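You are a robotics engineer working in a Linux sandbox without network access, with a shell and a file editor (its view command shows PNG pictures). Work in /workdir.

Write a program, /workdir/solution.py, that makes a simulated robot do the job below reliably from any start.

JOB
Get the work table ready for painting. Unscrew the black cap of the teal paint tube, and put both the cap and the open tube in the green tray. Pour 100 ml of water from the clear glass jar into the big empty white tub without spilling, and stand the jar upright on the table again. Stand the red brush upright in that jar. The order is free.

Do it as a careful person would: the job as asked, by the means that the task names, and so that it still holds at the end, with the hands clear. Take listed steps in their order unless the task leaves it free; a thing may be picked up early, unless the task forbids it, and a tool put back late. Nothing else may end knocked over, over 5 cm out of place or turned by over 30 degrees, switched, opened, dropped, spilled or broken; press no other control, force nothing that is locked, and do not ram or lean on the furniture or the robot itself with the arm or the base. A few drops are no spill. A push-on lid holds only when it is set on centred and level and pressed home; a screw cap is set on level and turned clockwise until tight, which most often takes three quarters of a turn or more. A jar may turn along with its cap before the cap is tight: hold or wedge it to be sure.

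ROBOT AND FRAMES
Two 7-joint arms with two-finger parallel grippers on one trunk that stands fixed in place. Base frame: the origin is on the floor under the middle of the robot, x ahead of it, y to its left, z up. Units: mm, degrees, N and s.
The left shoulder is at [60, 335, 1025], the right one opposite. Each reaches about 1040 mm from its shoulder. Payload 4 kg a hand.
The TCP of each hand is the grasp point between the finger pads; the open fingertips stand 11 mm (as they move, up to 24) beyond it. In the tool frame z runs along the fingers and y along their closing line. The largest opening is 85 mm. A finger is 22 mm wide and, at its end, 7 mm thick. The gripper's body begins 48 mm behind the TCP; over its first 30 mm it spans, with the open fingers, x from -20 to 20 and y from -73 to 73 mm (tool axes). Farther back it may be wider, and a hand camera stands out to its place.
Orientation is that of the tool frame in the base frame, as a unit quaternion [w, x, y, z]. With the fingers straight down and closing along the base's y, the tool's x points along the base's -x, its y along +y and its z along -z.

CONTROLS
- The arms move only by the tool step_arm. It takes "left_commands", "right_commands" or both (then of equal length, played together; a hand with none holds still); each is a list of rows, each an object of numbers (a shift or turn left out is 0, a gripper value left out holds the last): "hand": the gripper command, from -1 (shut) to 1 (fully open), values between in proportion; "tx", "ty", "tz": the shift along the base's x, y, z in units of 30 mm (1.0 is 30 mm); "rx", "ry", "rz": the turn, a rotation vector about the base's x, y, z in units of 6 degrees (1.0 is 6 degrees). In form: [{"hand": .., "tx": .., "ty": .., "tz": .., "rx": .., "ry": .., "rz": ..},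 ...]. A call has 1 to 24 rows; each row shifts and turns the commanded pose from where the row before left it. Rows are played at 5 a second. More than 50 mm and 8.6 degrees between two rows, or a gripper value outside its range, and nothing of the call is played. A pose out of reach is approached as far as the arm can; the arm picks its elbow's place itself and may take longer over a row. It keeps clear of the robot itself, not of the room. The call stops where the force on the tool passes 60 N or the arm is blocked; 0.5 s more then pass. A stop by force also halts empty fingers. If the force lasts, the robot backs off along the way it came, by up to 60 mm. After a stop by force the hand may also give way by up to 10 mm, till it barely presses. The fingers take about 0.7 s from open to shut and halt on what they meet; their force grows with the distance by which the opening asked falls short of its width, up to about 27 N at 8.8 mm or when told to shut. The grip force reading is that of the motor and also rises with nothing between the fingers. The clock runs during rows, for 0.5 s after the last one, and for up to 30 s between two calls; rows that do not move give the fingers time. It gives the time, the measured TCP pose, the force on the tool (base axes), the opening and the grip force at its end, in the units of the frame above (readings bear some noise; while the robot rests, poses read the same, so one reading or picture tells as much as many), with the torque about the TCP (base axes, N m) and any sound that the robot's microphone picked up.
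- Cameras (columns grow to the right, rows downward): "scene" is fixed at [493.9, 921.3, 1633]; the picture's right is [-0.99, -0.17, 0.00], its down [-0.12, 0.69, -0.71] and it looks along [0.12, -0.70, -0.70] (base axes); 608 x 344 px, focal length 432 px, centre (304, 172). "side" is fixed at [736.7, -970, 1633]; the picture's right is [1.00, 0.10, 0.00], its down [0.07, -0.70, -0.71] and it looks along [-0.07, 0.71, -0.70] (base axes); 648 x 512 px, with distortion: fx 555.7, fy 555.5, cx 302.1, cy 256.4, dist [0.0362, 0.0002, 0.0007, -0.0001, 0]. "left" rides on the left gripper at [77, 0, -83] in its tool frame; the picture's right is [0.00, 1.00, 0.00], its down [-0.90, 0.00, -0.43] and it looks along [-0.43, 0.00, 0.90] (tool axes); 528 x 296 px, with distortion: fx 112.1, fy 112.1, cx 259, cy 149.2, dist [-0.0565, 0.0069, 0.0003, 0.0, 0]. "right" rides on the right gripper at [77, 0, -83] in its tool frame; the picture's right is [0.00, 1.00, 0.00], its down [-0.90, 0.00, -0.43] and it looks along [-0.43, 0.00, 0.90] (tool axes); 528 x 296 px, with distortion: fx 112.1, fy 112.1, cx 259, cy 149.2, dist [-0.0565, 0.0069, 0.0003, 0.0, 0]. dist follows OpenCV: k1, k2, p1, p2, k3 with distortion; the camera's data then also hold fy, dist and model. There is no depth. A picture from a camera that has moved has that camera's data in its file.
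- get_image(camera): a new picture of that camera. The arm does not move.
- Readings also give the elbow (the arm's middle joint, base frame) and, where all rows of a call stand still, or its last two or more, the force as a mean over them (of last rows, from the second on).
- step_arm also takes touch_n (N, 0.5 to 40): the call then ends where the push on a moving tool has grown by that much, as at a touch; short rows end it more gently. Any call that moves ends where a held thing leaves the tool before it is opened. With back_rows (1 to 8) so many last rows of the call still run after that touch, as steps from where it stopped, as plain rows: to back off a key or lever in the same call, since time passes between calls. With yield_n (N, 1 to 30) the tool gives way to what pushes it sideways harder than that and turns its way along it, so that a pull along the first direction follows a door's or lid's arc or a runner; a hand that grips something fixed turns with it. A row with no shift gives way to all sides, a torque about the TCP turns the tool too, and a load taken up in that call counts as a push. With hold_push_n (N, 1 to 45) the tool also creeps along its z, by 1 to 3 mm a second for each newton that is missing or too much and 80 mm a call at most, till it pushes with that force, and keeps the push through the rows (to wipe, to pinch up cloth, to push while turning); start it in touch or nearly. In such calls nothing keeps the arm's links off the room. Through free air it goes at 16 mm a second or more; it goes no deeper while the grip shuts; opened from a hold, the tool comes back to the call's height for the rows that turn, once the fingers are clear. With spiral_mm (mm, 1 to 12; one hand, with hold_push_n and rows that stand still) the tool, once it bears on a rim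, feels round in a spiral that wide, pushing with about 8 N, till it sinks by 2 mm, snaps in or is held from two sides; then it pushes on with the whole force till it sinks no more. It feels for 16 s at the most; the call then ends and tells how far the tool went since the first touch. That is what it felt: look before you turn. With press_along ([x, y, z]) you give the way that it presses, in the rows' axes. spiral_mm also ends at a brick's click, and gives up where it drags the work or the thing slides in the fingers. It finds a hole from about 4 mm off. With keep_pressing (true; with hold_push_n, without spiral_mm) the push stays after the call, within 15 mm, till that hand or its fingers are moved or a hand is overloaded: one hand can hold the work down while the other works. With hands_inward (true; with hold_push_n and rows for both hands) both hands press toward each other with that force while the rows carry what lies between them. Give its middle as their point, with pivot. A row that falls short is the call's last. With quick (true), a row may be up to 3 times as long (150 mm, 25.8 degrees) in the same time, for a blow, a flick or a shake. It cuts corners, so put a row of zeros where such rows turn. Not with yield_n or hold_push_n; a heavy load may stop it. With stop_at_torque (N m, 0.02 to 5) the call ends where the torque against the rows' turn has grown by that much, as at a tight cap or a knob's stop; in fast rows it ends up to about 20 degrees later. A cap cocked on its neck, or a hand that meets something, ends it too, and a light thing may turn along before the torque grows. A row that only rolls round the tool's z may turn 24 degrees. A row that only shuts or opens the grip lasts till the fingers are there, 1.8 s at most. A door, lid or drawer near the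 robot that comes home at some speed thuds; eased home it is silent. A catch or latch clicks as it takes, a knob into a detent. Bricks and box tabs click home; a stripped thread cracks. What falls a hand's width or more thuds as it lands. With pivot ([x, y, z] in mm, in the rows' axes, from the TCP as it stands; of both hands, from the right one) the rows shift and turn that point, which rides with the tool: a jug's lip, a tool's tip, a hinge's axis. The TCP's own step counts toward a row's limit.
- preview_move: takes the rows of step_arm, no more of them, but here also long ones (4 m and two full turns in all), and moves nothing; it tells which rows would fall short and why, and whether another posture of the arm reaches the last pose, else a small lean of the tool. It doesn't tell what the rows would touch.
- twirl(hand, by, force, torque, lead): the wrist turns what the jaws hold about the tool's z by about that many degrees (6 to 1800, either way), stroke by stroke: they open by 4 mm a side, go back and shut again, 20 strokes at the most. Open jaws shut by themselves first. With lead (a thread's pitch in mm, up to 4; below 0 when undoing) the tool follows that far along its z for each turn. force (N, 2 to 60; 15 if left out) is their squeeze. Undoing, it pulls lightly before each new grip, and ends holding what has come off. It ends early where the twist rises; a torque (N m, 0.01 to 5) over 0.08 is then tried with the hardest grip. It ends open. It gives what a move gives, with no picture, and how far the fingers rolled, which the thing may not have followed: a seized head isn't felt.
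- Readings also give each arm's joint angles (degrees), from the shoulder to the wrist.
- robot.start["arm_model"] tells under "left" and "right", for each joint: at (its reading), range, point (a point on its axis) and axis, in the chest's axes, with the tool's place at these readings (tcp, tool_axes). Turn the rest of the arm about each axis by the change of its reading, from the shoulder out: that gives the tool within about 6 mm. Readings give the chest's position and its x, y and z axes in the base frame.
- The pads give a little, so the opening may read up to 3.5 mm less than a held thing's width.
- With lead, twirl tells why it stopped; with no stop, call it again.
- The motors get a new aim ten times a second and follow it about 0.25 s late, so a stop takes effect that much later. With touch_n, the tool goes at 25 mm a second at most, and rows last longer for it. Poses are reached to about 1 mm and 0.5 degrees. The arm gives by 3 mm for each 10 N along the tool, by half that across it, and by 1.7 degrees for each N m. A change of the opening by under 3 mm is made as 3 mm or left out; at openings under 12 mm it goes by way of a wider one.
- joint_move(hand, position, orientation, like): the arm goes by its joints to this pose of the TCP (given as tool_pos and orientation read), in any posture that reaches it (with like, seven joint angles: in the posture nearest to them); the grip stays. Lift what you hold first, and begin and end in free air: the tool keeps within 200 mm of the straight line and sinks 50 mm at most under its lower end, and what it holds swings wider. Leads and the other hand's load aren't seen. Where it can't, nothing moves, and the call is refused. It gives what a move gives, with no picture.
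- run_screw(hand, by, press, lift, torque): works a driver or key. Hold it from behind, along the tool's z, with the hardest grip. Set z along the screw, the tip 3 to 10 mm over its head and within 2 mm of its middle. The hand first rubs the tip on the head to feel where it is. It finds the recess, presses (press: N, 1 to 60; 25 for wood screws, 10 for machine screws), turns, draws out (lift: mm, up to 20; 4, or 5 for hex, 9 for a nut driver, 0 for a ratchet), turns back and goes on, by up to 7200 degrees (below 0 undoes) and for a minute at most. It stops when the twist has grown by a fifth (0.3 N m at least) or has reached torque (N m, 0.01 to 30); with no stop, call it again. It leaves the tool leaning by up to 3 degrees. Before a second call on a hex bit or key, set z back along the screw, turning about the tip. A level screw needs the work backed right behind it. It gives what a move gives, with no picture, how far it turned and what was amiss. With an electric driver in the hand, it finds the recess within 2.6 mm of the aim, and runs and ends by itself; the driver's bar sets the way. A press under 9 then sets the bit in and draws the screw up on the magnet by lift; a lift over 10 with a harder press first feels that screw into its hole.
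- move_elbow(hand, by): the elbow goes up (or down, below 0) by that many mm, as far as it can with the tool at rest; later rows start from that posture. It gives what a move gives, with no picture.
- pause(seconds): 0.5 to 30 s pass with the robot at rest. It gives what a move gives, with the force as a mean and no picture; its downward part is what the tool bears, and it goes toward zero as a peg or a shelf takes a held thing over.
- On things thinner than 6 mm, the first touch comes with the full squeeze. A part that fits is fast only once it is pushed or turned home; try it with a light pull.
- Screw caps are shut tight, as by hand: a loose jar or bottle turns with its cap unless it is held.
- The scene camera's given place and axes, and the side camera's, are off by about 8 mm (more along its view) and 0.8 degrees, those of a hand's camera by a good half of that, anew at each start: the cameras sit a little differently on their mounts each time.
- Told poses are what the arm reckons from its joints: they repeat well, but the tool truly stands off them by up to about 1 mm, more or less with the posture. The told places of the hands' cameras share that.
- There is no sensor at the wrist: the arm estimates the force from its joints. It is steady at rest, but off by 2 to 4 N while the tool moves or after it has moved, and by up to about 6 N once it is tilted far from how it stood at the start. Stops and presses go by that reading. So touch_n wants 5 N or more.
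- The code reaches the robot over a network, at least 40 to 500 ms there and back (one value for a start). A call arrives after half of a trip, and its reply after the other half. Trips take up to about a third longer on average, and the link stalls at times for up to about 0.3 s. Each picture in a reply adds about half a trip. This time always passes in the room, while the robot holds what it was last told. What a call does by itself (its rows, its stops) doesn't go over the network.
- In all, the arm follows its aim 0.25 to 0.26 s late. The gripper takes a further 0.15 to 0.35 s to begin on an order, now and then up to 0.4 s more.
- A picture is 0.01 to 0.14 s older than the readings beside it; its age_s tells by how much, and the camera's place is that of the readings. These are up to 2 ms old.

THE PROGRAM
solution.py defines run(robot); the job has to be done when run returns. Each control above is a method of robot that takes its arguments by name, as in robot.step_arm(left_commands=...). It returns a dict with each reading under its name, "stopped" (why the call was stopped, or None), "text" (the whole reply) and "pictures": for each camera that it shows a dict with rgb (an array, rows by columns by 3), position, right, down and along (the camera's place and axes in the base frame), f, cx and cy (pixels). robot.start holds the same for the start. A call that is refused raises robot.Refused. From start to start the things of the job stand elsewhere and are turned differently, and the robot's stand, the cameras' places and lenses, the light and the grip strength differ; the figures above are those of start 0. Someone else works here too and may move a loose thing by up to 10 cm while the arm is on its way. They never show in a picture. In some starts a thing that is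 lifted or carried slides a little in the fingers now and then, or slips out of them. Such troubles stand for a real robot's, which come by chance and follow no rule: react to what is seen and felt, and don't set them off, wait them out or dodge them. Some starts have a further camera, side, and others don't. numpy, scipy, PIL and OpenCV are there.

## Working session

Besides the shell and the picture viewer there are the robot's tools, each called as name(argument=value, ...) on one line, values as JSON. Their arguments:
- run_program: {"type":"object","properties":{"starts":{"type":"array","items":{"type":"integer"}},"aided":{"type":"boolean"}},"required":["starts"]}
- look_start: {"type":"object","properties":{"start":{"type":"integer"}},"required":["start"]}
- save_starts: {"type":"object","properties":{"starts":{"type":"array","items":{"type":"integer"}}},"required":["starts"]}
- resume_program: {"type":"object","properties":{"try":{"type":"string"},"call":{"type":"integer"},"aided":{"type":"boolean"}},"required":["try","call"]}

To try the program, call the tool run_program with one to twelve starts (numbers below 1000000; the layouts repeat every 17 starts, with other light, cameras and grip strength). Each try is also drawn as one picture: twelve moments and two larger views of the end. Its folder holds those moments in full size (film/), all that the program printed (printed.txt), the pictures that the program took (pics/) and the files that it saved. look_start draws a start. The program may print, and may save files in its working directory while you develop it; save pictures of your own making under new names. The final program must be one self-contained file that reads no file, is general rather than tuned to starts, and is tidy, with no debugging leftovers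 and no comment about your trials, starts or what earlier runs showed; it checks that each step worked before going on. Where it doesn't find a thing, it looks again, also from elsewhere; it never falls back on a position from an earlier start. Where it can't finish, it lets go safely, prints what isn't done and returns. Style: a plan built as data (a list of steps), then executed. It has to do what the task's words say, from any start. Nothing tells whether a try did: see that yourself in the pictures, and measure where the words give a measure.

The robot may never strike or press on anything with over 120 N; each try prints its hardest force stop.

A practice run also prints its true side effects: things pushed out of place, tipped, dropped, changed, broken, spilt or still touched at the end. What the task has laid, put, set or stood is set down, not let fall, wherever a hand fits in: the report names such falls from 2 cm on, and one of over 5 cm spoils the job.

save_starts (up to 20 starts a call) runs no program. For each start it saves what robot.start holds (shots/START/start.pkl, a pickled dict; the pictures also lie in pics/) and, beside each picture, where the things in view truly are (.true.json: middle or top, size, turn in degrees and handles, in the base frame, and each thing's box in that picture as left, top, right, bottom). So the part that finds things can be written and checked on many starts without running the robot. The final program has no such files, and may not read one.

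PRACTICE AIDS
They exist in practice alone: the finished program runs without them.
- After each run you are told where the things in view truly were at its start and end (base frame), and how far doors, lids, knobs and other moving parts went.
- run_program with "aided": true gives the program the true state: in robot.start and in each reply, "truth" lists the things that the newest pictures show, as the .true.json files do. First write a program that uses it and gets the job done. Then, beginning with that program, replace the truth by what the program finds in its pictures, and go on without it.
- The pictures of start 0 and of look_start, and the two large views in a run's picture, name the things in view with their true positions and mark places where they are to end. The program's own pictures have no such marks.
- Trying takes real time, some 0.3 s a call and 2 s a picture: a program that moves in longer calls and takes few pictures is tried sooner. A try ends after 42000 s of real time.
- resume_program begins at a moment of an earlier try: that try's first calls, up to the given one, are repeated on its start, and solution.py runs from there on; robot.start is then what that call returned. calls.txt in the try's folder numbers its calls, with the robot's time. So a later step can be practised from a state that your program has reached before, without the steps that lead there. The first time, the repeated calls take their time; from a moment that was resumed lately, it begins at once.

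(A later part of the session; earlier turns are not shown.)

run_program(starts=[40,41,42,43,44,45,46,47], aided=true)

```text
start 40: the program ran to its end; ended at 525 s after 245 calls; force stops 0; side effects: water jar broken; spilled 249 ml or g; mixing tub was pushed out of place; brush is still touched; water jar was dropped, not set down; something was spilt; picture: runs/009_start40/film.png
truly, at the start (base frame, mm): paint tube middle [587.0, -77.0, 754.0], turned 90.0 degrees; letter tray middle [780.0, -260.0, 757.0], turned 90.0 degrees; rinsing jar middle [571.0, 166.0, 790.0], turned -1.0 degrees; mixing tub middle [546.0, 357.0, 819.0], turned 173.0 degrees; work table top [800.0, 50.0, 740.0], turned 0.0 degrees; flat brush middle [871.0, 120.0, 855.0], turned 110.0 degrees; tube cap middle [640.0, -23.0, 760.0], turned 90.0 degrees; yellow paint pot lid middle [715.0, -30.0, 789.0], turned -90.0 degrees; yellow paint pot middle [715.0, -30.0, 766.0], turned -90.0 degrees
truly, at the end (base frame, mm): paint tube middle [799.0, -286.0, 758.0], turned 94.0 degrees; letter tray middle [809.0, -246.0, 757.0], turned 100.0 degrees; rinsing jar middle [27875.0, 5434.0, -60040.0], turned 47.0 degrees; mixing tub middle [462.0, 639.0, 819.0], turned -177.0 degrees; work table top [800.0, 50.0, 740.0], turned 0.0 degrees; flat brush middle [559.0, 240.0, 1033.0], turned 58.0 degrees; gesso pot lid middle [710.0, 158.0, 789.0], turned -90.0 degrees; varnish pot lid middle [745.0, 260.0, 789.0], turned -90.0 degrees; gesso pot middle [710.0, 158.0, 766.0], turned -90.0 degrees; varnish pot middle [745.0, 260.0, 766.0], turned -90.0 degrees; green paint pot lid middle [750.0, 62.0, 789.0], turned -90.0 degrees; sponge middle [735.0, 370.0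, 756.0]; green paint pot middle [750.0, 62.0, 766.0], turned -90.0 degrees; yellow paint pot lid middle [715.0, -30.0, 789.0], turned -90.0 degrees; plant mister middle [880.0, 355.0, 852.0], turned 90.0 degrees
truly, parts that move: small spray bottle trigger turns from 0 (shut) to 20 (open) degrees: -0 at the start, -0 to -0 on the way, -0 at the end
Setback in 'unscrew the cap': the cap is not in the left hand.
The cap is out of the left hand.
The cap has moved.
The cap has moved.
Setback in 'put the cap in the tray': the right hand fell short (None).
The cap has moved.
Setback in 'put the cap in the tray': the right hand fell short (None).
The cap has moved.
Setback in 'put the cap in the tray': the right hand fell short (None).
The cap has moved.
Setback in 'put the cap in the tray': the right hand fell short (None).
The tub has moved.
The tub has moved.
Setback in 'pour the water': the right hand fell short (None).
Setback in 'pour the water': the right hand fell short (None).
Setback in 'pour the water': the right hand fell short (stopped in row 4 (left hand): the arm was blocked (hand on the other arm); the commanded pose is now the measured one).
Setback in 'pour the water': the right hand fell short (stopped in row 14 (right hand): the held thing left the tool; the commanded pose is now the measured one).
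The jar is out of the right hand.
The brush has moved.
The brush has moved.
Setback in 'stand the brush in the jar': the left hand fell short (None).
Setback in 'stand the brush in the jar': the left hand fell short (None).
The jar has moved.
Setback in 'stand the brush in the jar': the brush is not to be seen in the hand.
Setback in 'stand the brush in the jar': the left hand fell short (None).
While clearing the left hand: the left hand fell short (None).
Not done: put the cap in the tray; pour the water; stand the jar on the table; make sure of the 100 ml; stand the brush in the jar.

start 41: the program ran to its end; ended at 318 s after 176 calls; force stops 0; side effects: brush pot was pushed out of place; brush is still touched; picture: runs/009_start41/film.png
truly, at the start (base frame, mm): paint tube middle [537.0, -177.0, 754.0], turned 90.0 degrees; letter tray middle [730.0, -360.0, 757.0], turned 90.0 degrees; rinsing jar middle [408.0, 55.0, 790.0], turned 133.0 degrees; mixing tub middle [459.0, 375.0, 819.0], turned 107.0 degrees; work table top [750.0, -50.0, 740.0], turned 0.0 degrees; flat brush middle [821.0, 20.0, 855.0], turned 110.0 degrees
truly, at the end (base frame, mm): paint tube middle [750.0, -372.0, 758.0], turned 92.0 degrees; letter tray middle [728.0, -362.0, 757.0], turned 91.0 degrees; rinsing jar middle [444.0, 61.0, 790.0], turned 146.0 degrees; mixing tub middle [456.0, 373.0, 819.0], turned 106.0 degrees; work table top [750.0, -50.0, 740.0], turned 0.0 degrees; flat brush middle [800.0, 46.0, 904.0], turned 87.0 degrees; brush pot middle [780.0, 47.0, 802.0], turned 6.0 degrees; small spray bottle trigger middle [830.0, 224.0, 920.0], turned to -0.0 degrees (shut 0.0, open 20.0); green paint pot lid middle [700.0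, -38.0, 789.0], turned -90.0 degrees; gesso pot lid middle [660.0, 58.0, 789.0], turned -90.0 degrees; green paint pot middle [700.0, -38.0, 766.0], turned -90.0 degrees; varnish pot lid middle [695.0, 160.0, 789.0], turned -90.0 degrees; paint tube middle [982.0, -4.0, 751.0], turned 3.0 degrees; paint tube middle [964.0, 105.0, 751.0], turned 3.0 degrees; gesso pot middle [660.0, 58.0, 766.0], turned -90.0 degrees; plant mister middle [830.0, 255.0, 852.0], turned 90.0 degrees
truly, parts that move: small spray bottle trigger turns from 0 (shut) to 20 (open) degrees: -0 at the start, -0 to -0 on the way, -0 at the end
Setback in 'put the cap in the tray': the cap is not inside the tray.
The jar has given 98 ml.
The brush has moved.
The brush has moved.
The jar has moved.
The jar has moved.
The jar has moved.
The jar has moved.
Setback in 'stand the brush in the jar': the jar does not stay in one place.
The jar has moved.
The jar has moved.
The jar has moved.
The jar has moved.
Setback in 'stand the brush in the jar': the jar does not stay in one place.
The jar has moved.
The jar has moved.
The jar has moved.
The jar has moved.
Setback in 'stand the brush in the jar': the jar does not stay in one place.
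Setback in 'stand the brush in the jar': the left hand fell short (None).
While clearing the left hand: the left hand fell short (None).
Not done: stand the brush in the jar.

start 42: the program ran to its end; ended at 339 s after 204 calls; force stops 0; side effects: none; picture: runs/009_start42/film.png
truly, at the start (base frame, mm): paint tube middle [587.0, -127.0, 754.0], turned 90.0 degrees; letter tray middle [780.0, -310.0, 757.0], turned 90.0 degrees; rinsing jar middle [450.0, 69.0, 790.0], turned 73.0 degrees; mixing tub middle [491.0, 415.0, 819.0], turned 115.0 degrees; work table top [800.0, 0.0, 740.0], turned 0.0 degrees; flat brush middle [871.0, 70.0, 855.0], turned 110.0 degrees; gesso pot lid middle [710.0, 108.0, 789.0], turned -90.0 degrees; tube cap middle [640.0, -73.0, 760.0], turned 90.0 degrees
truly, at the end (base frame, mm): paint tube middle [779.0, -341.0, 758.0], turned 90.0 degrees; letter tray middle [781.0, -311.0, 757.0], turned 90.0 degrees; rinsing jar middle [485.0, 70.0, 790.0], turned 74.0 degrees; mixing tub middle [491.0, 415.0, 819.0], turned 115.0 degrees; work table top [800.0, 0.0, 740.0], turned 0.0 degrees; flat brush middle [871.0, 70.0, 855.0], turned 110.0 degrees; lid middle [760.0, 705.0, 893.0], turned -40.0 degrees; fan plug middle [775.0, 545.0, 784.0], turned 0.0 degrees; paint bottle middle [760.0, 705.0, 799.0], turned -40.0 degrees; sponge middle [735.0, 320.0, 756.0]; lid middle [822.0, 735.0, 863.0], turned -48.0 degrees
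truly, parts that move: small spray bottle trigger turns from 0 (shut) to 20 (open) degrees: -0 at the start, -0 to -0 on the way, -0 at the end
Setback in 'unscrew the cap': the tube is not to be seen in the hand.
Setback in 'put the cap in the tray': the cap is not inside the tray.
The jar has given 96 ml.
The brush has moved.
The brush has moved.
The brush has moved.
The brush has moved.
Setback in 'stand the brush in the jar': the brush does not stay in one place.
The brush has moved.
The brush has moved.
The brush has moved.
The brush has moved.
Setback in 'stand the brush in the jar': the brush does not stay in one place.
The brush has moved.
The brush has moved.
Setback in 'stand the brush in the jar': the brush is not in the left hand.
The brush is out of the left hand.
The brush has moved.
The brush has moved.
The brush has moved.
The brush has moved.
Setback in 'stand the brush in the jar': the brush does not stay in one place.
Not done: stand the brush in the jar.

start 43: the program ran to its end; ended at 251 s after 151 calls; force stops 0; side effects: mixing tub tipped; mixing tub was pushed out of place; picture: runs/009_start43/film.png
truly, at the start (base frame, mm): paint tube middle [587.0, -177.0, 754.0], turned 90.0 degrees; letter tray middle [780.0, -360.0, 757.0], turned 90.0 degrees; rinsing jar middle [461.0, 20.0, 790.0], turned 23.0 degrees; mixing tub middle [540.0, 248.0, 819.0], turned -51.0 degrees; work table top [800.0, -50.0, 740.0], turned 0.0 degrees; flat brush middle [871.0, 20.0, 855.0], turned 110.0 degrees
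truly, at the end (base frame, mm): paint tube middle [753.0, -350.0, 758.0], turned 121.0 degrees; letter tray middle [781.0, -361.0, 757.0], turned 90.0 degrees; rinsing jar middle [483.0, 6.0, 790.0], turned 49.0 degrees; mixing tub middle [289.0, 1124.0, 80.0], turned 2.0 degrees; work table top [800.0, -50.0, 740.0], turned 0.0 degrees; flat brush middle [492.0, -20.0, 835.0], turned 19.0 degrees; yellow paint pot lid middle [715.0, -130.0, 789.0], turned -90.0 degrees; gesso pot lid middle [710.0, 58.0, 789.0], turned -90.0 degrees; yellow paint pot middle [715.0, -130.0, 766.0], turned -90.0 degrees; gesso pot middle [710.0, 58.0, 766.0], turned -90.0 degrees; tube cap middle [713.0, -294.0, 756.0], turned -75.0 degrees; green paint pot lid middle [750.0, -38.0, 789.0], turned -90.0 degrees; varnish pot lid middle [745.0, 160.0, 789.0], turned -90.0 degrees; green paint pot middle [750.0, -38.0, 766.0], turned -90.0 degrees; varnish pot middle [745.0, 160.0, 766.0], turned -90.0 degrees; sponge middle [735.0, 270.0, 756.0]
truly, parts that move: small spray bottle trigger turns from 0 (shut) to 20 (open) degrees: -0 at the start, -0 to -0 on the way, -0 at the end
Setback in 'put the cap in the tray': the cap is not inside the tray.
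The jar has given 105 ml.
The jar has moved.
The jar has moved.
The jar has moved.
The jar has moved.
Setback in 'stand the brush in the jar': the jar does not stay in one place.
The jar has moved.
The jar has moved.
The jar has moved.
The jar has moved.
Setback in 'stand the brush in the jar': the jar does not stay in one place.
The jar has moved.
The jar has moved.
The job is done.

start 44: the program ran to its end; ended at 409 s after 252 calls; force stops 0; side effects: none; picture: runs/009_start44/film.png
truly, at the start (base frame, mm): paint tube middle [587.0, -127.0, 754.0], turned 90.0 degrees; letter tray middle [693.0, -433.0, 757.0], turned 18.0 degrees; rinsing jar middle [510.0, 12.0, 790.0], turned 94.0 degrees; mixing tub middle [489.0, 226.0, 819.0], turned -72.0 degrees; work table top [800.0, 0.0, 740.0], turned 0.0 degrees; flat brush middle [871.0, 70.0, 855.0], turned 110.0 degrees
truly, at the end (base frame, mm): paint tube middle [732.0, -447.0, 758.0], turned 76.0 degrees; letter tray middle [693.0, -433.0, 757.0], turned 18.0 degrees; rinsing jar middle [510.0, 12.0, 790.0], turned 94.0 degrees; mixing tub middle [489.0, 226.0, 819.0], turned -72.0 degrees; work table top [800.0, 0.0, 740.0], turned 0.0 degrees; flat brush middle [871.0, 70.0, 855.0], turned 110.0 degrees; tube cap middle [626.0, -405.0, 756.0], turned -67.0 degrees; paint bottle middle [760.0, 705.0, 799.0], turned -40.0 degrees; sponge middle [735.0, 320.0, 756.0]
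truly, parts that move: small spray bottle trigger turns from 0 (shut) to 20 (open) degrees: -0 at the start, -0 to -0 on the way, -0 at the end; softbox switch turns from -9 (shut) to 9 (open) degrees: 9 at the start, 9 to 9 on the way, 9 at the end
Setback in 'put the cap in the tray': the cap is not inside the tray.
Setback in 'put the cap in the tray': joint_move was refused: it found no way there; nothing moved.
Setback in 'put the cap in the tray': joint_move was refused: it found no way there; nothing moved.
Setback in 'pour the water': no way to take the jar is in reach.
Setback in 'pour the water': no way to take the jar is in reach.
Setback in 'pour the water': no way to take the jar is in reach.
Setback in 'pour the water': no way to take the jar is in reach.
The brush has moved.
The brush has moved.
The brush has moved.
The brush has moved.
Setback in 'stand the brush in the jar': the brush does not stay in one place.
The brush has moved.
The brush has moved.
The brush has moved.
The brush has moved.
Setback in 'stand the brush in the jar': the brush does not stay in one place.
The brush has moved.
The brush has moved.
The brush has moved.
The brush has moved.
Setback in 'stand the brush in the jar': the brush does not stay in one place.
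The brush has moved.
The brush has moved.
The brush has moved.
The brush has moved.
Setback in 'stand the brush in the jar': the brush does not stay in one place.
Not done: pour the water; stand the jar on the table; make sure of the 100 ml; stand the brush in the jar.

start 45: the program ran to its end; ended at 485 s after 240 calls; force stops 0; side effects: none; picture: runs/009_start45/film.png
truly, at the start (base frame, mm): paint tube middle [537.0, -177.0, 754.0], turned 90.0 degrees; letter tray middle [667.0, -410.0, 757.0], turned 2.0 degrees; rinsing jar middle [534.0, 36.0, 790.0], turned -72.0 degrees; mixing tub middle [491.0, 379.0, 819.0], turned 47.0 degrees; work table top [750.0, -50.0, 740.0], turned 0.0 degrees; flat brush middle [821.0, 20.0, 855.0], turned 110.0 degrees
truly, at the end (base frame, mm): paint tube middle [699.0, -413.0, 758.0], turned 77.0 degrees; letter tray middle [668.0, -411.0, 757.0], turned 2.0 degrees; rinsing jar middle [534.0, 36.0, 790.0], turned -72.0 degrees; mixing tub middle [472.0, 382.0, 819.0], turned 44.0 degrees; work table top [750.0, -50.0, 740.0], turned 0.0 degrees; flat brush middle [806.0, -8.0, 847.0], turned 128.0 degrees; texture paste jar middle [730.0, 665.0, 1102.0], turned 0.0 degrees; jar lid middle [730.0, 665.0, 1140.0], turned 0.0 degrees; lid middle [710.0, 655.0, 893.0], turned -40.0 degrees; tube cap middle [575.0, -372.0, 756.0], turned -56.0 degrees; fan plug middle [725.0, 495.0, 784.0], turned 0.0 degrees; paint bottle middle [710.0, 655.0, 799.0], turned -40.0 degrees; lid middle [772.0, 685.0, 863.0], turned -48.0 degrees; lid middle [834.0, 655.0, 913.0], turned -56.0 degrees; paint bottle middle [772.0, 685.0, 784.0], turned -48.0 degrees; sponge middle [685.0, 270.0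, 756.0]
truly, parts that move: small spray bottle trigger turns from 0 (shut) to 20 (open) degrees: -0 at the start, -0 to -0 on the way, -0 at the end
Setback in 'put the cap in the tray': the cap is not inside the tray.
Setback in 'put the cap in the tray': joint_move was refused: it found no way there; nothing moved.
Setback in 'put the cap in the tray': joint_move was refused: it found no way there; nothing moved.
Setback in 'put the cap in the tray': joint_move was refused: it found no way there; nothing moved.
Setback in 'pour the water': no way to take the jar is in reach.
Setback in 'pour the water': no way to take the jar is in reach.
Setback in 'pour the water': no way to take the jar is in reach.
Setback in 'pour the water': no way to take the jar is in reach.
The brush has moved.
The brush has moved.
The brush has moved.
The brush has moved.
Setback in 'stand the brush in the jar': the brush does not stay in one place.
The brush has moved.
The brush has moved.
The brush has moved.
The brush has moved.
Setback in 'stand the brush in the jar': the brush does not stay in one place.
The brush has moved.
The brush has moved.
Setback in 'stand the brush in the jar': the left hand fell short (stopped in row 10 (left hand): the arm was blocked; the commanded pose is now the measured one).
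Setback in 'stand the brush in the jar': the left hand fell short (stopped in row 5 (left hand): the arm was blocked (hand on something outside); the commanded pose is now the measured one).
Not done: put the cap in the tray; pour the water; stand the jar on the table; make sure of the 100 ml; stand the brush in the jar.

start 46: the program ran to its end; ended at 484 s after 240 calls; force stops 0; side effects: brush is still touched; picture: runs/009_start46/film.png
truly, at the start (base frame, mm): paint tube middle [537.0, -127.0, 754.0], turned 90.0 degrees; letter tray middle [651.0, -392.0, 757.0], turned 19.0 degrees; rinsing jar middle [482.0, 45.0, 790.0], turned 32.0 degrees; mixing tub middle [481.0, 307.0, 819.0], turned 115.0 degrees; work table top [750.0, 0.0, 740.0], turned 0.0 degrees; flat brush middle [821.0, 70.0, 855.0], turned 110.0 degrees
truly, at the end (base frame, mm): paint tube middle [665.0, -416.0, 758.0], turned 73.0 degrees; letter tray middle [651.0, -393.0, 757.0], turned 19.0 degrees; rinsing jar middle [482.0, 45.0, 790.0], turned 32.0 degrees; mixing tub middle [462.0, 311.0, 819.0], turned 119.0 degrees; work table top [750.0, 0.0, 740.0], turned 0.0 degrees; flat brush middle [839.0, 73.0, 953.0], turned 94.0 degrees; brush pot middle [795.0, 60.0, 792.0], turned 0.0 degrees; small spray bottle trigger middle [830.0, 274.0, 920.0], turned to -0.0 degrees (shut 0.0, open 20.0); green paint pot lid middle [700.0, 12.0, 789.0], turned -90.0 degrees; gesso pot lid middle [660.0, 108.0, 789.0], turned -90.0 degrees; green paint pot middle [700.0, 12.0, 766.0], turned -90.0 degrees; varnish pot lid middle [695.0, 210.0, 789.0], turned -90.0 degrees; paint tube middle [982.0, 46.0, 751.0], turned 3.0 degrees; paint tube middle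 [964.0, 155.0, 751.0], turned 3.0 degrees; gesso pot middle [660.0, 108.0, 766.0], turned -90.0 degrees; plant mister middle [830.0, 305.0, 852.0], turned 90.0 degrees
truly, parts that move: small spray bottle trigger turns from 0 (shut) to 20 (open) degrees: -0 at the start, -0 to -0 on the way, -0 at the end; softbox switch turns from -9 (shut) to 9 (open) degrees: 9 at the start, 9 to 9 on the way, 9 at the end; fan rotor turns from 0 (shut) to 360 (open) degrees: 0 at the start, 0 to 0 on the way, 0 at the end
Setback in 'put the cap in the tray': the cap is not inside the tray.
Setback in 'put the cap in the tray': joint_move was refused: it found no way there; nothing moved.
Setback in 'put the cap in the tray': joint_move was refused: it found no way there; nothing moved.
The jar has moved.
The jar has moved.
The jar has moved.
The jar has moved.
Setback in 'pour the water': the jar does not stay in one place.
The jar has moved.
The jar has moved.
The jar has moved.
The jar has moved.
Setback in 'pour the water': the jar does not stay in one place.
Setback in 'pour the water': no way to take the jar is in reach.
Setback in 'pour the water': no way to take the jar is in reach.
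The brush has moved.
The brush has moved.
The brush has moved.
The brush has moved.
Setback in 'stand the brush in the jar': the brush does not stay in one place.
The brush has moved.
The brush has moved.
Setback in 'stand the brush in the jar': the left hand fell short (None).
Setback in 'stand the brush in the jar': the left hand fell short (None).
Setback in 'stand the brush in the jar': the left hand fell short (None).
While clearing the left hand: the left hand fell short (None).
Not done: pour the water; stand the jar on the table; make sure of the 100 ml; stand the brush in the jar.

start 47: the program ran to its end; ended at 399 s after 265 calls; force stops 0; side effects: none; picture: runs/009_start47/film.png
truly, at the start (base frame, mm): paint tube middle [587.0, -127.0, 754.0], turned 90.0 degrees; letter tray middle [565.0, -391.0, 757.0], turned 13.0 degrees; rinsing jar middle [443.0, -92.0, 790.0], turned 115.0 degrees; mixing tub middle [505.0, 253.0, 819.0], turned 87.0 degrees; work table top [800.0, 0.0, 740.0], turned 0.0 degrees; flat brush middle [871.0, 70.0, 855.0], turned 110.0 degrees; gesso pot lid middle [710.0, 108.0, 789.0], turned -90.0 degrees
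truly, at the end (base frame, mm): paint tube middle [587.0, -127.0, 754.0], turned 90.0 degrees; letter tray middle [565.0, -391.0, 757.0], turned 13.0 degrees; rinsing jar middle [443.0, -92.0, 790.0], turned 115.0 degrees; mixing tub middle [505.0, 253.0, 819.0], turned 87.0 degrees; work table top [800.0, 0.0, 740.0], turned 0.0 degrees; flat brush middle [871.0, 70.0, 855.0], turned 110.0 degrees; fan plug middle [775.0, 545.0, 784.0], turned 0.0 degrees; paint bottle middle [760.0, 705.0, 799.0], turned -40.0 degrees; sponge middle [735.0, 320.0, 756.0]
truly, parts that move: small spray bottle trigger turns from 0 (shut) to 20 (open) degrees: -0 at the start, -0 to -0 on the way, -0 at the end
Setback in 'unscrew the cap': the tube has not been found.
Setback in 'unscrew the cap': the tube has not been found.
Setback in 'unscrew the cap': the tube has not been found.
Setback in 'unscrew the cap': the tube has not been found.
The jar has moved.
The jar has moved.
The jar has moved.
The jar has moved.
Setback in 'pour the water': the jar does not stay in one place.
Setback in 'pour the water': joint_move was refused: it found no way there; nothing moved.
Setback in 'pour the water': joint_move was refused: it found no way there; nothing moved.
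Setback in 'pour the water': joint_move was refused: it found no way there; nothing moved.
The brush has moved.
The brush has moved.
The brush has moved.
The brush has moved.
Setback in 'stand the brush in the jar': the brush does not stay in one place.
The brush has moved.
The brush has moved.
The brush has moved.
The brush has moved.
Setback in 'stand the brush in the jar': the brush does not stay in one place.
The brush has moved.
The brush has moved.
The brush has moved.
The brush has moved.
Setback in 'stand the brush in the jar': the brush does not stay in one place.
The brush has moved.
The brush has moved.
The brush has moved.
The brush has moved.
Setback in 'stand the brush in the jar': the brush does not stay in one place.
Not done: unscrew the cap; put the open tube in the tray; put the cap in the tray; pour the water; stand the jar on the table; make sure of the 100 ml; stand the brush in the jar.
```

```bash
cd /workdir; sed -n '18,135p' runs/009_start43/log.txt | cut -c1-230
```

```text
13 t20.3 rows9 move<close_in<take_tube r[ 579 -184  875] w66.4 g0 F[ 0 -1 -1] q[145 -49 114 108  58  36 -12]  
14 img right look<look<close_in 
     find_tube [ 586.8 -174.7  754. ] h45.3 r5.0 q0.67  0.07s
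15 t21.7 rows3 move<close_in<take_tube r[ 599 -161  812] w66.4 g0 F[-1 -1  0] q[153 -54 124 106  66  29 -18]  
16 img right look<look<close_in 
     find_tube [ 585.9 -175.4  754. ] h45.0 r5.0 q0.68  0.07s
17 t24.5 rows10 feel<grasp<take_tube r[ 615 -147  766] w66.1 g0 F[-1 -1  2] q[158 -59 130 103  72  25 -23]  
18 t25.9 rows1 grip<grasp<take_tube r[ 615 -147  767] w36.0 g26 F[0 1 2] q[158 -58 130 103  72  25 -23]  
19 t27.4 rows5 move<take_tube<unscrew_cap r[ 608 -154  904] w36.0 g25 F[-1  1 -2] q[150 -50 112  99  54  43 -10]  
20 t31.7 rows15 move<unscrew_cap l[ 560   68 1022] w56.3 g0 F[-2 -1 -1] q[-32  51 -54  91 -35  50 106] r[560 -76 936] w36.0 g26 F[ 1 -2  0] q[144 -76  87  93  47  55  42]  
21 img left look<look<see_held_tube tube[ 561 -110  908]/64 cap[560 -42 941]/64
22 img right look<look<see_held_tube tube[ 561 -111  908]/64
     find_held_tube [ 562.2 -108.9  907.7] h91.5 r26.5 q0.57  0.31s
23 t33.5 rows3 move<unscrew_cap l[559   5 964] w56.3 g0 F[-3  1 -1] q[-25  56 -54  94 -36  36 109]  
24 img left look<look<see_held_tube cap[560 -43 941]/64
25 img right look<look<see_held_tube 
     find_held_tube [ 561.9 -105.   902.2] h91.3 r32.8 q0.58  0.30s
26 t36.2 rows8 feel<unscrew_cap l[560 -32 950] w56.3 g0 F[-1  0 -1] q[-16  52 -48  92 -34  35 102]  
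27 t65.4 twirl unscrew_cap l[560 -24 958] w36.7 g25 F[-3  0  0] q[  10   40   -1   93  -71   59 -155] STOP it has come off its thread and is still held ['fingers rolled: -460.0', 'strokes: 3']
28 t66.8 rows4 move<unscrew_cap l[558  35 996] w36.7 g26 F[-3  1  0] q[   5   36    1   93  -66   66 -158]  
29 t70.8 rows15 roll<unscrew_cap l[558  35 997] w36.7 g25 F[-3  0  0] q[-34  69 -87  92  28  42  31]  
30 img left look<look<see_held_tube tube[ 562 -107  905]/57 cap[559  22 990]/58
31 img right look<look<see_held_tube cap[558  22 990]/57
     find_held_tube [ 563.8 -121.4  887.1] h90.4 r41.6 q0.28  0.14s
32 t73.7 rows8 move<put_in_tray<stow_tube r[ 761 -310  912] w35.6 g25 F[ 0  0 -2] q[164 -71 106  29  59  95  62]  
33 img right look<look<put_in_tray tube[ 750 -352  906]/93
     find_tray [ 782.1 -358.6  740. ] h90.8 r0.0 q0.89  0.08s
34 t75.9 rows6 move<put_in_tray<stow_tube r[ 761 -306  786] w35.6 g25 F[ 0 -2 -1] q[160 -80 108  42  63  81  57]  
35 t78.5 rows10 feel<set_down<put_in_tray r[ 761 -307  770] w35.6 g24 F[ 0 -2 -2] q[160 -81 108  42  63  80  57] STOP stopped in row 10 (right hand): the force on the tool changed by as much as was asked; the commanded pose now li
36 t79.8 rows1 grip<open_fingers<put_in_tray r[ 761 -307  772] w57.6 g0 F[ 0  0 -2] q[160 -81 108  42  63  80  57]  
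37 t82.4 rows6 move<put_in_tray<stow_tube r[ 760 -312  932] w57.6 g0 F[ 0 -2 -2] q[166 -71 104  25  61  98  64]  
38 img right look<look<put_in_tray tube[ 752 -349  758]/85
     find_tube [ 746.9 -351.1  754. ] h76.8 r5.0 q0.59  0.02s
     find_tube [ 747.6 -348.3  761. ] h77.2 r5.0 q0.62  0.02s
39 t86.4 rows10 move<make_way<stow_cap r[ 480 -520 1050] w57.6 g0 F[0 0 0] q[ 86 -45  80 100  40  66  11]  
40 t88.7 rows8 move<put_in_tray<stow_cap l[ 693 -259  913] w36.4 g25 F[-2  1  0] q[ 34  63 -29  46  39  38 -18]  
41 img left look<look<put_in_tray cap[ 700 -267  903]/41
42 img right look<look<put_in_tray cap[ 699 -267  903]/41
     find_tray [ 777.8 -361.2  740. ] h90.4 r0.0 q0.94  0.14s
43 t90.9 rows6 move<put_in_tray<stow_cap l[ 702 -268  790] w36.4 g26 F[-3  0  0] q[ 35  73 -24  45  40  27 -21]  
44 t93.5 rows10 feel<set_down<put_in_tray l[ 702 -268  775] w36.4 g25 F[-4  0  1] q[ 35  74 -23  45  40  26 -22] STOP stopped in row 10 (left hand): the force on the tool changed by as much as was asked; the commanded pose now lie
45 t94.7 rows1 grip<open_fingers<put_in_tray l[ 702 -268  775] w58.9 g0 F[-4 -1  0] q[ 35  74 -23  45  40  26 -22]  
46 t96.5 rows6 move<put_in_tray<stow_cap l[ 684 -250  929] w58.9 g0 F[-2  1  1] q[ 33  59 -27  49  36  37 -18]  
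47 img left look<look<put_in_tray tube[ 753 -350  758]/85 tray[ 781 -361  757]/0 cap[ 713 -294  756]/0
48 img right look<look<put_in_tray 
     find_cap [775.3 -85.8 752.2] h0.0 r90.0 q0.52  0.14s
>>> Setback in 'put the cap in the tray': the cap is not inside the tray.
49 t98.6 pause take_note_of_losses<regroup   
50 t100.0 rows1 grip<open_fingers<lift_clear l[ 683 -250  928] w80.8 g0 F[-3  1  1] q[ 33  59 -27  49  36  37 -18]  
51 t101.8 rows6 lift_clear<regroup l[ 655 -224 1000] w80.8 g0 F[-3  0  0] q[ 31  50 -30  56  35  40 -19]  
52 t102.9 rows1 grip<open_fingers<lift_clear r[ 480 -520 1050] w79.6 g0 F[-1  0  0] q[ 86 -45  80 100  40  66  11]  
53 t104.5 rows5 lift_clear<regroup r[ 456 -528 1104] w79.6 g0 F[-1  1  1] q[ 81 -43  74  94  35  74  14]  
54 t108.8 joint_move swing<regroup r[ 561 -340 1060] w79.6 g0 F[-1  1  2] q[ 8 16 12 88 -3 62 -1]  
55 t111.6 joint_move swing<regroup l[ 560  340 1060] w80.8 g0 F[0 2 1] q[ 6 16  9 88 -2 62 -2]  
56 t112.6 rows2 move<look_round<regroup l[ 560  340 1060] w80.8 g0 F[0 2 1] q[ 6 16  9 88 -2 62 -2] r[ 560 -340 1060] w79.6 g0 F[1 0 1] q[ 8 16 12 88 -3 62 -1]  
57 img left look<look<look_round 
58 img right look<look<look_round 
59 t116.1 rows9 move<look_round<regroup l[ 619  190 1030] w80.8 g0 F[-1  1  1] q[  0  28 -10  76 -11  62  51] r[ 619 -190 1030] w79.6 g0 F[0 0 0] q[  2  28  -7  76 -12  62  51]  
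60 img left look<look<look_round 
61 img right look<look<look_round 
62 t118.5 rows7 move<look_round<regroup l[ 471  190 1010] w80.8 g0 F[0 1 0] q[ 31   9  12 106   0  50  -9] r[ 470 -191 1011] w79.6 g0 F[ 0 -3  0] q[ 30   9  11 105   1  51 -10]  
63 img left look<look<look_round 
64 img right look<look<look_round 
     find_tray [ 777.8 -357.6  740. ] h90.8 r0.0 q1.19  0.38s
     find_tub [539.9 248.1 740. ] h0.0 r90.0 q0.65  0.18s
     find_tube [ 754.5 -356.   754. ] h76.5 r5.0 q0.63  0.11s
     find_tube [ 749.6 -348.6  761. ] h76.9 r5.0 q0.71  0.12s
     find_cap [ 712.1 -291.1  758.5] h-2.2 r0.0 q0.49  0.40s
     find_cap [ 713.4 -291.3  759.2] h0.0 r90.0 q0.46  0.39s
     find_jar [459.9  19.6 740. ] h0.0 r90.0 q0.53 w64.8 0.34s
     find_brush [880.1  25.7 936.5] h20.5 r80.7 q0.65  0.20s
65 t124.2 rows9 move<make_way<take_jar l[ 480  519 1050] w80.8 g0 F[-1  0  1] q[-21  11  20  99 -29  60  73]  
66 t127.8 joint_move swing<take_jar<pour l[ 380  619 1120] w80.8 g0 F[-3  1  0] q[-54  29  19  69 -40 110 128]  
67 t128.8 rows2 move<take_jar<pour r[ 470 -191 1011] w79.6 g0 F[ 0 -1 -1] q[ 30   9  10 105   1  51 -10]  
68 t136.0 joint_move swing<take_jar<pour r[ 435  -86 1006] w79.6 g0 F[0 0 2] q[  5  27  16 131  92 -76 -24]  
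69 t137.6 rows4 move<close_in<take_jar r[439 -68 879] w85.1 g0 F[-2 -2  0] q[  6  50  13 132  80 -80  -1]  
70 img right look<look<close_in 
     find_jar [458.5  28.8 740. ] h0.0 r90.0 q0.53 w55.5 0.07s
71 t138.9 rows3 move<close_in<take_jar r[445 -32 819] w85.1 g0 F[ 0 -1  2] q[ 10  60  10 129  71 -80   6]  
72 img right look<look<close_in 
     find_jar [458.9  24.3 740. ] h0.0 r90.0 q0.51 w60.4 0.07s
73 t142.1 rows12 feel<grasp<take_jar r[457  19 798] w85.1 g0 F[ 0 -3  2] q[ 16  63   6 124  63 -78   4]  
74 t143.8 rows1 grip<grasp<take_jar r[458  19 798] w77.6 g26 F[ 2 -3  3] q[ 16  63   6 124  63 -78   4]  
75 img right look<look<gauge jar[460  20 790]/0
     find_jar [458.4  26.7 740. ] h0.0 r90.0 q0.35 w59.8 0.08s
76 t148.6 rows20 move<pour r[554 226 987] w77.6 g26 F[ 1 -2 -3] q[ 52  40   9 105  11 -35 -12]  
77 img left look<look<pour jar[558 228 981]/0
     find_tub [539.7 250.1 740. ] h0.0 r90.0 q0.78  0.04s
DRY pour [38. 40. 44. 49. 53. 57. 61. 66. 68. 68. 68. 68. 68. 68. 68. 64. 56. 48. 40. 32. 24. 20.]
78 t151.9 rows12 move<stand_jar r[493  19 810] w77.6 g26 F[ 0 -1  0] q[  1  62 -12 118  69 -60   4]  
79 t154.2 rows10 feel<set_down<stand_jar r[494  19 799] w77.6 g25 F[ 0 -2 -1] q[  0  64 -12 117  69 -60   4] STOP stopped in row 8 (right hand): the force on the tool changed by as much as was asked; the commanded pose now lies on
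80 img right look<look<gauge jar[496  20 790]/0
     find_jar [494.9  28.9 740. ] h0.0 r90.0 q0.35 w58.6 0.06s
DRY gauge 4.938756439039102
>>> The jar has given 105 ml.
81 t155.6 rows1 grip<open_fingers<stand_jar r[494  19 799] w85.1 g0 F[ 0 -2  3] q[  1  64 -12 117  69 -60   4]  
82 t159.9 rows15 move<take_brush<stand_brush l[ 779   90 1060] w80.8 g0 F[-2  0  0] q[ 18  35  11  76 -51  30  49] r[ 599 -189  976] w85.1 g0 F[ 0 -2  1] q[-20  44  -4  98 106 -73 -41]  
83 t162.4 rows5 move<close_in<take_brush l[849  40 928] w44.8 g0 F[-4  2  0] q[ 17  53   4  66 -57  21  56]  
84 img left look<look<close_in jar[497  21 790]/0
85 img right look<look<close_in 
     find_brush [881.9  27.5 968.2] h15.5 r81.2 q0.57  0.07s
86 t164.7 rows7 feel<grasp<take_brush l[877  25 933] w44.8 g0 F[-3  2  1] q[ 20  57  11  57 -53  25  48]  
87 t166.6 rows1 grip<grasp<take_brush l[876  25 933] w8.8 g26 F[-3  2  1] q[ 20  57  11  57 -53  25  48]  
88 t168.3 rows5 move<take_brush<stand_brush l[ 896   32 1068] w8.8 g26 F[-3  1  0] q[ 21  55  22  36 -44  46  27]  
89 t171.1 rows10 move<stand_brush l[ 494   28 1052] w8.8 g26 F[-4  1  0] q[ -9  17 -23 115 -74  40 116]  
90 img left look<look<stand_brush brush[496  23 974]/0
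91 img right look<look<stand_brush 
     find_held_brush [ 489.6   35.4 1090.5] h109.8 r68.0 q0.76  0.06s
     find_jar [466.1  24.4 740. ] h0.0 r90.0 q0.25 w81.8 0.11s
>>> The jar has moved.
92 t173.1 rows4 move<stand_brush l[ 466   32 1050] w8.8 g26 F[-2  1 -1] q[ 16  12  -6 103 -34  46  69]  
93 img left look<look<stand_brush brush[458  53 976]/22
94 img right look<look<stand_brush 
     find_held_brush [ 470.4   13.4 1080.7] h-71.7 r72.8 q0.75  0.06s
     find_jar [432.4  -1.4 740. ] h0.0 r90.0 q0.30 w67.2 0.11s
>>> The jar has moved.
95 t175.0 rows4 move<stand_brush l[ 431    7 1053] w8.8 g26 F[-4  0  0] q[  0   9 -20 120 -71  36 105]  
96 img left look<look<stand_brush brush[430   8 975]/5
```

View /workdir/runs/009_start43/film.png

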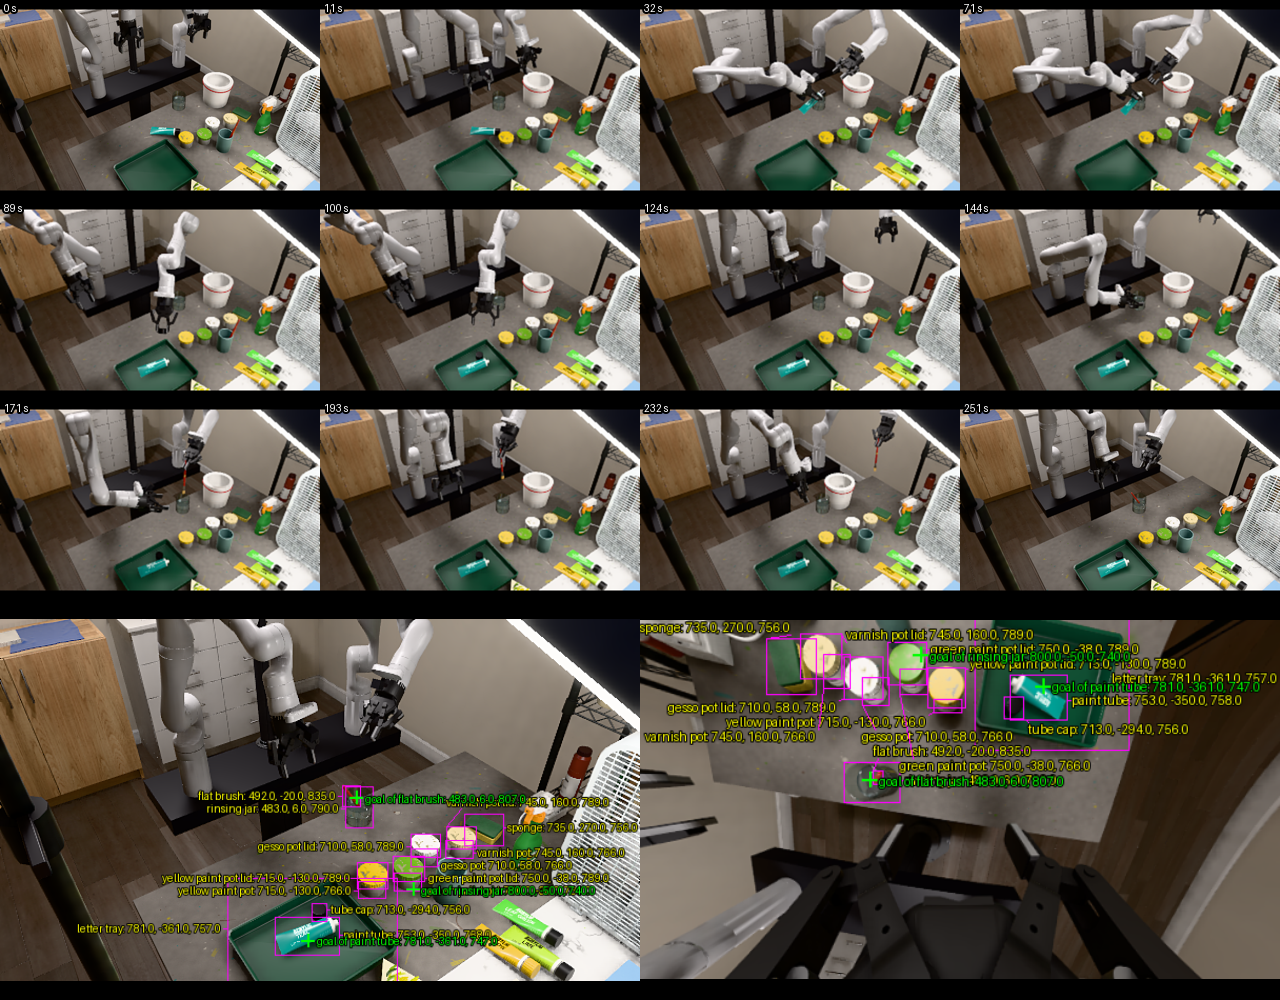

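```bash
cd /workdir; sed -n '136,400p' runs/009_start43/log.txt | grep -v -e 'img right' -e 'find_tray' -e 'find_tube' -e find_cap | cut -c1-200 | tail -62
```

```text
104 t183.6 rows5 lift_clear<regroup r[ 585 -245 1000] w85.1 g0 F[0 0 1] q[-25  42  -2  96 111 -80 -43]  
105 t193.0 joint_move swing<regroup r[ 560 -340 1060] w85.1 g0 F[0 0 1] q[ 7 16 10 88 -2 62 -2]  
106 t197.0 rows16 move<regroup l[ 560  340 1120] w8.8 g26 F[-3 -1  0] q[-24  24   3  77 -43  87 102]  
107 t198.0 rows2 move<look_round<regroup r[ 560 -340 1060] w85.1 g0 F[1 1 0] q[ 7 16 10 88 -2 62 -2]  
109 t200.5 rows9 move<look_round<regroup r[ 620 -190 1029] w85.1 g0 F[ 0 -1  0] q[  1  28  -9  76 -12  63  51]  
111 t202.6 rows7 move<look_round<regroup r[ 469 -190 1011] w85.1 g0 F[1 1 0] q[ 31   9  12 106   0  51 -10]  
     find_tub [537.1 247.4 740. ] h0.0 r90.0 q0.50  0.09s
     find_jar [492.7  26.1 740. ] h0.0 r90.0 q0.52 w58.4 0.17s
113 t206.0 rows8 move<stand_brush l[ 492   32 1039] w7.6 g26 F[-4  2 -2] q[ 11  15  -8 105 -44  42  81]  
114 img left look<look<stand_brush tub[485 142 819]/0 brush[485  53 965]/21
     find_held_brush [ 493.3   31.9 1050.3] h-64.8 r74.7 q0.69  0.06s
     find_jar [503.5 194.6 740. ] h0.0 r90.0 q0.22 w40.5 0.12s
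>>> The jar has moved.
116 t209.0 rows6 move<stand_brush l[ 504  191 1077] w7.6 g26 F[-3  0  0] q[-17  14  -2 110 -62  66 119]  
117 img left look<look<stand_brush tub[487 150 819]/0 brush[ 506  194 1000]/6
     find_held_brush [ 500.4  194.5 1109.4] h117.4 r65.8 q0.91  0.06s
     find_jar [494.5  21.6 740. ] h0.0 r90.0 q0.46 w65.5 0.11s
>>> The jar has moved.
119 t211.9 rows5 move<stand_brush l[ 492   31 1057] w7.6 g26 F[-3  0  0] q[ 31  16  14  95 -35  55  68]  
120 img left look<look<stand_brush brush[479  61 987]/30
     find_held_brush [ 495.2   30.5 1067.5] h-60.5 r65.6 q0.76  0.06s
     find_jar [321.4 -57.2 740. ] h0.0 r90.0 q0.28 w80.6 0.10s
>>> The jar has moved.
122 t214.8 rows6 move<stand_brush l[ 320  -61 1078] w7.6 g26 F[-4  0  0] q[ 42  -3  -1 131 -90  21 109]  
123 img left look<look<stand_brush brush[ 323  -58 1000]/7
     find_held_brush [ 313.3  -53.  1144.8] h120.8 r73.2 q0.99  0.06s
     find_jar [493.6  25.5 740. ] h0.0 r90.0 q0.54 w59.5 0.11s
>>> The jar has moved.
>>> Setback in 'stand the brush in the jar': the jar does not stay in one place.
125 t216.8 pause take_note_of_losses<regroup   
126 t218.9 rows4 lift_clear<regroup l[ 320  -61 1119] w7.6 g26 F[-3  2 -1] q[ 40  -7  -3 125 -67  23  84]  
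127 t219.8 rows1 grip<open_fingers<lift_clear r[ 470 -191 1011] w85.1 g0 F[1 1 0] q[ 31   9  12 106   1  51 -10]  
128 t221.4 rows5 lift_clear<regroup r[ 455 -192 1070] w85.1 g0 F[-3  0  0] q[ 31   4  11 100   2  61 -11]  
129 t223.4 joint_move swing<regroup r[ 560 -340 1060] w85.1 g0 F[-1  0 -1] q[ 7 16 11 88 -2 62 -2]  
130 t228.2 rows21 move<regroup l[ 560  339 1119] w7.6 g25 F[-2 -2  1] q[ -7  28  38  86 -67  99 123]  
131 t229.2 rows2 move<look_round<regroup r[ 560 -340 1060] w85.1 g0 F[0 0 0] q[ 7 16 11 88 -2 62 -2]  
133 t231.8 rows9 move<look_round<regroup r[ 620 -190 1031] w85.1 g0 F[-2 -1 -1] q[  1  28  -8  76 -12  63  52]  
135 t233.9 rows7 move<look_round<regroup r[ 471 -190 1010] w85.1 g0 F[1 0 0] q[ 32   9  13 106   1  50 -10]  
     find_tub [485.5 150.9 740. ] h0.0 r90.0 q0.59  0.09s
     find_jar [493.   25.7 740. ] h0.0 r90.0 q0.52 w58.8 0.16s
137 t237.3 rows8 move<stand_brush l[ 490   35 1021] w7.6 g26 F[-3  1  1] q[ 40  17  30 107 -57  50  93]  ['heard: thud, thud']
138 img left look<look<stand_brush jar[483   6 790]/0 tub[265 434  98]/96 brush[477  66 952]/32
     find_held_brush [ 492.6   33.4 1031.7] h-64.1 r64.7 q0.71  0.06s
     find_jar [449.4  26.1 740. ] h0.0 r90.0 q0.26 w66.4 0.12s
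>>> The jar has moved.
140 t239.7 rows6 move<stand_brush l[ 448   23 1077] w7.6 g25 F[-4  0  1] q[ 34  10  29 127 -93  57 132]  
141 img left look<look<stand_brush tub[ 283 1127   81]/84 brush[ 451   25 1000]/7
     find_held_brush [ 440.5   37.1 1121.4] h123.9 r79.7 q0.88  0.06s
     find_jar [481.4   9.1 740. ] h0.0 r90.0 q0.52 w59.1 0.11s
>>> The jar has moved.
143 t242.1 rows3 move<stand_brush l[ 485    3 1042] w7.6 g26 F[-4  0  0] q[ 35  16  25 116 -82  50 116]  
144 img left look<look<stand_brush tub[ 289 1124   80]/84 brush[480  16 967]/17
     find_held_brush [ 487.2    4.4 1054. ] h-56.3 r80.5 q0.78  0.06s
     find_jar [480.9  12.3 740. ] h0.0 r90.0 q0.50 w52.9 0.12s
146 t244.3 rows6 move<stand_brush l[497 -38 958] w7.6 g26 F[-3  1  0] q[ 37  28  21 118 -99  45 133]  
147 t246.9 rows10 feel<set_down<stand_brush l[497 -36 936] w7.6 g25 F[-2  1  1] q[  37   30   21  119 -103   47  139]  
148 t248.3 rows1 grip<open_fingers<stand_brush l[497 -36 936] w29.2 g0 F[-2  1  1] q[  37   30   21  119 -103   47  138]  
149 t250.7 rows5 move<stand_brush l[ 462   51 1028] w29.2 g0 F[-1  0  1] q[ 30  13  25 122 -80  51 122]  
150 img left look<look<stand_brush brush[492 -20 835]/34
     find_brush [ 514.3 -118.8 1004.3] h-81.9 r60.4 q0.73  0.07s
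>>> The job is done.
END t 250.7
```

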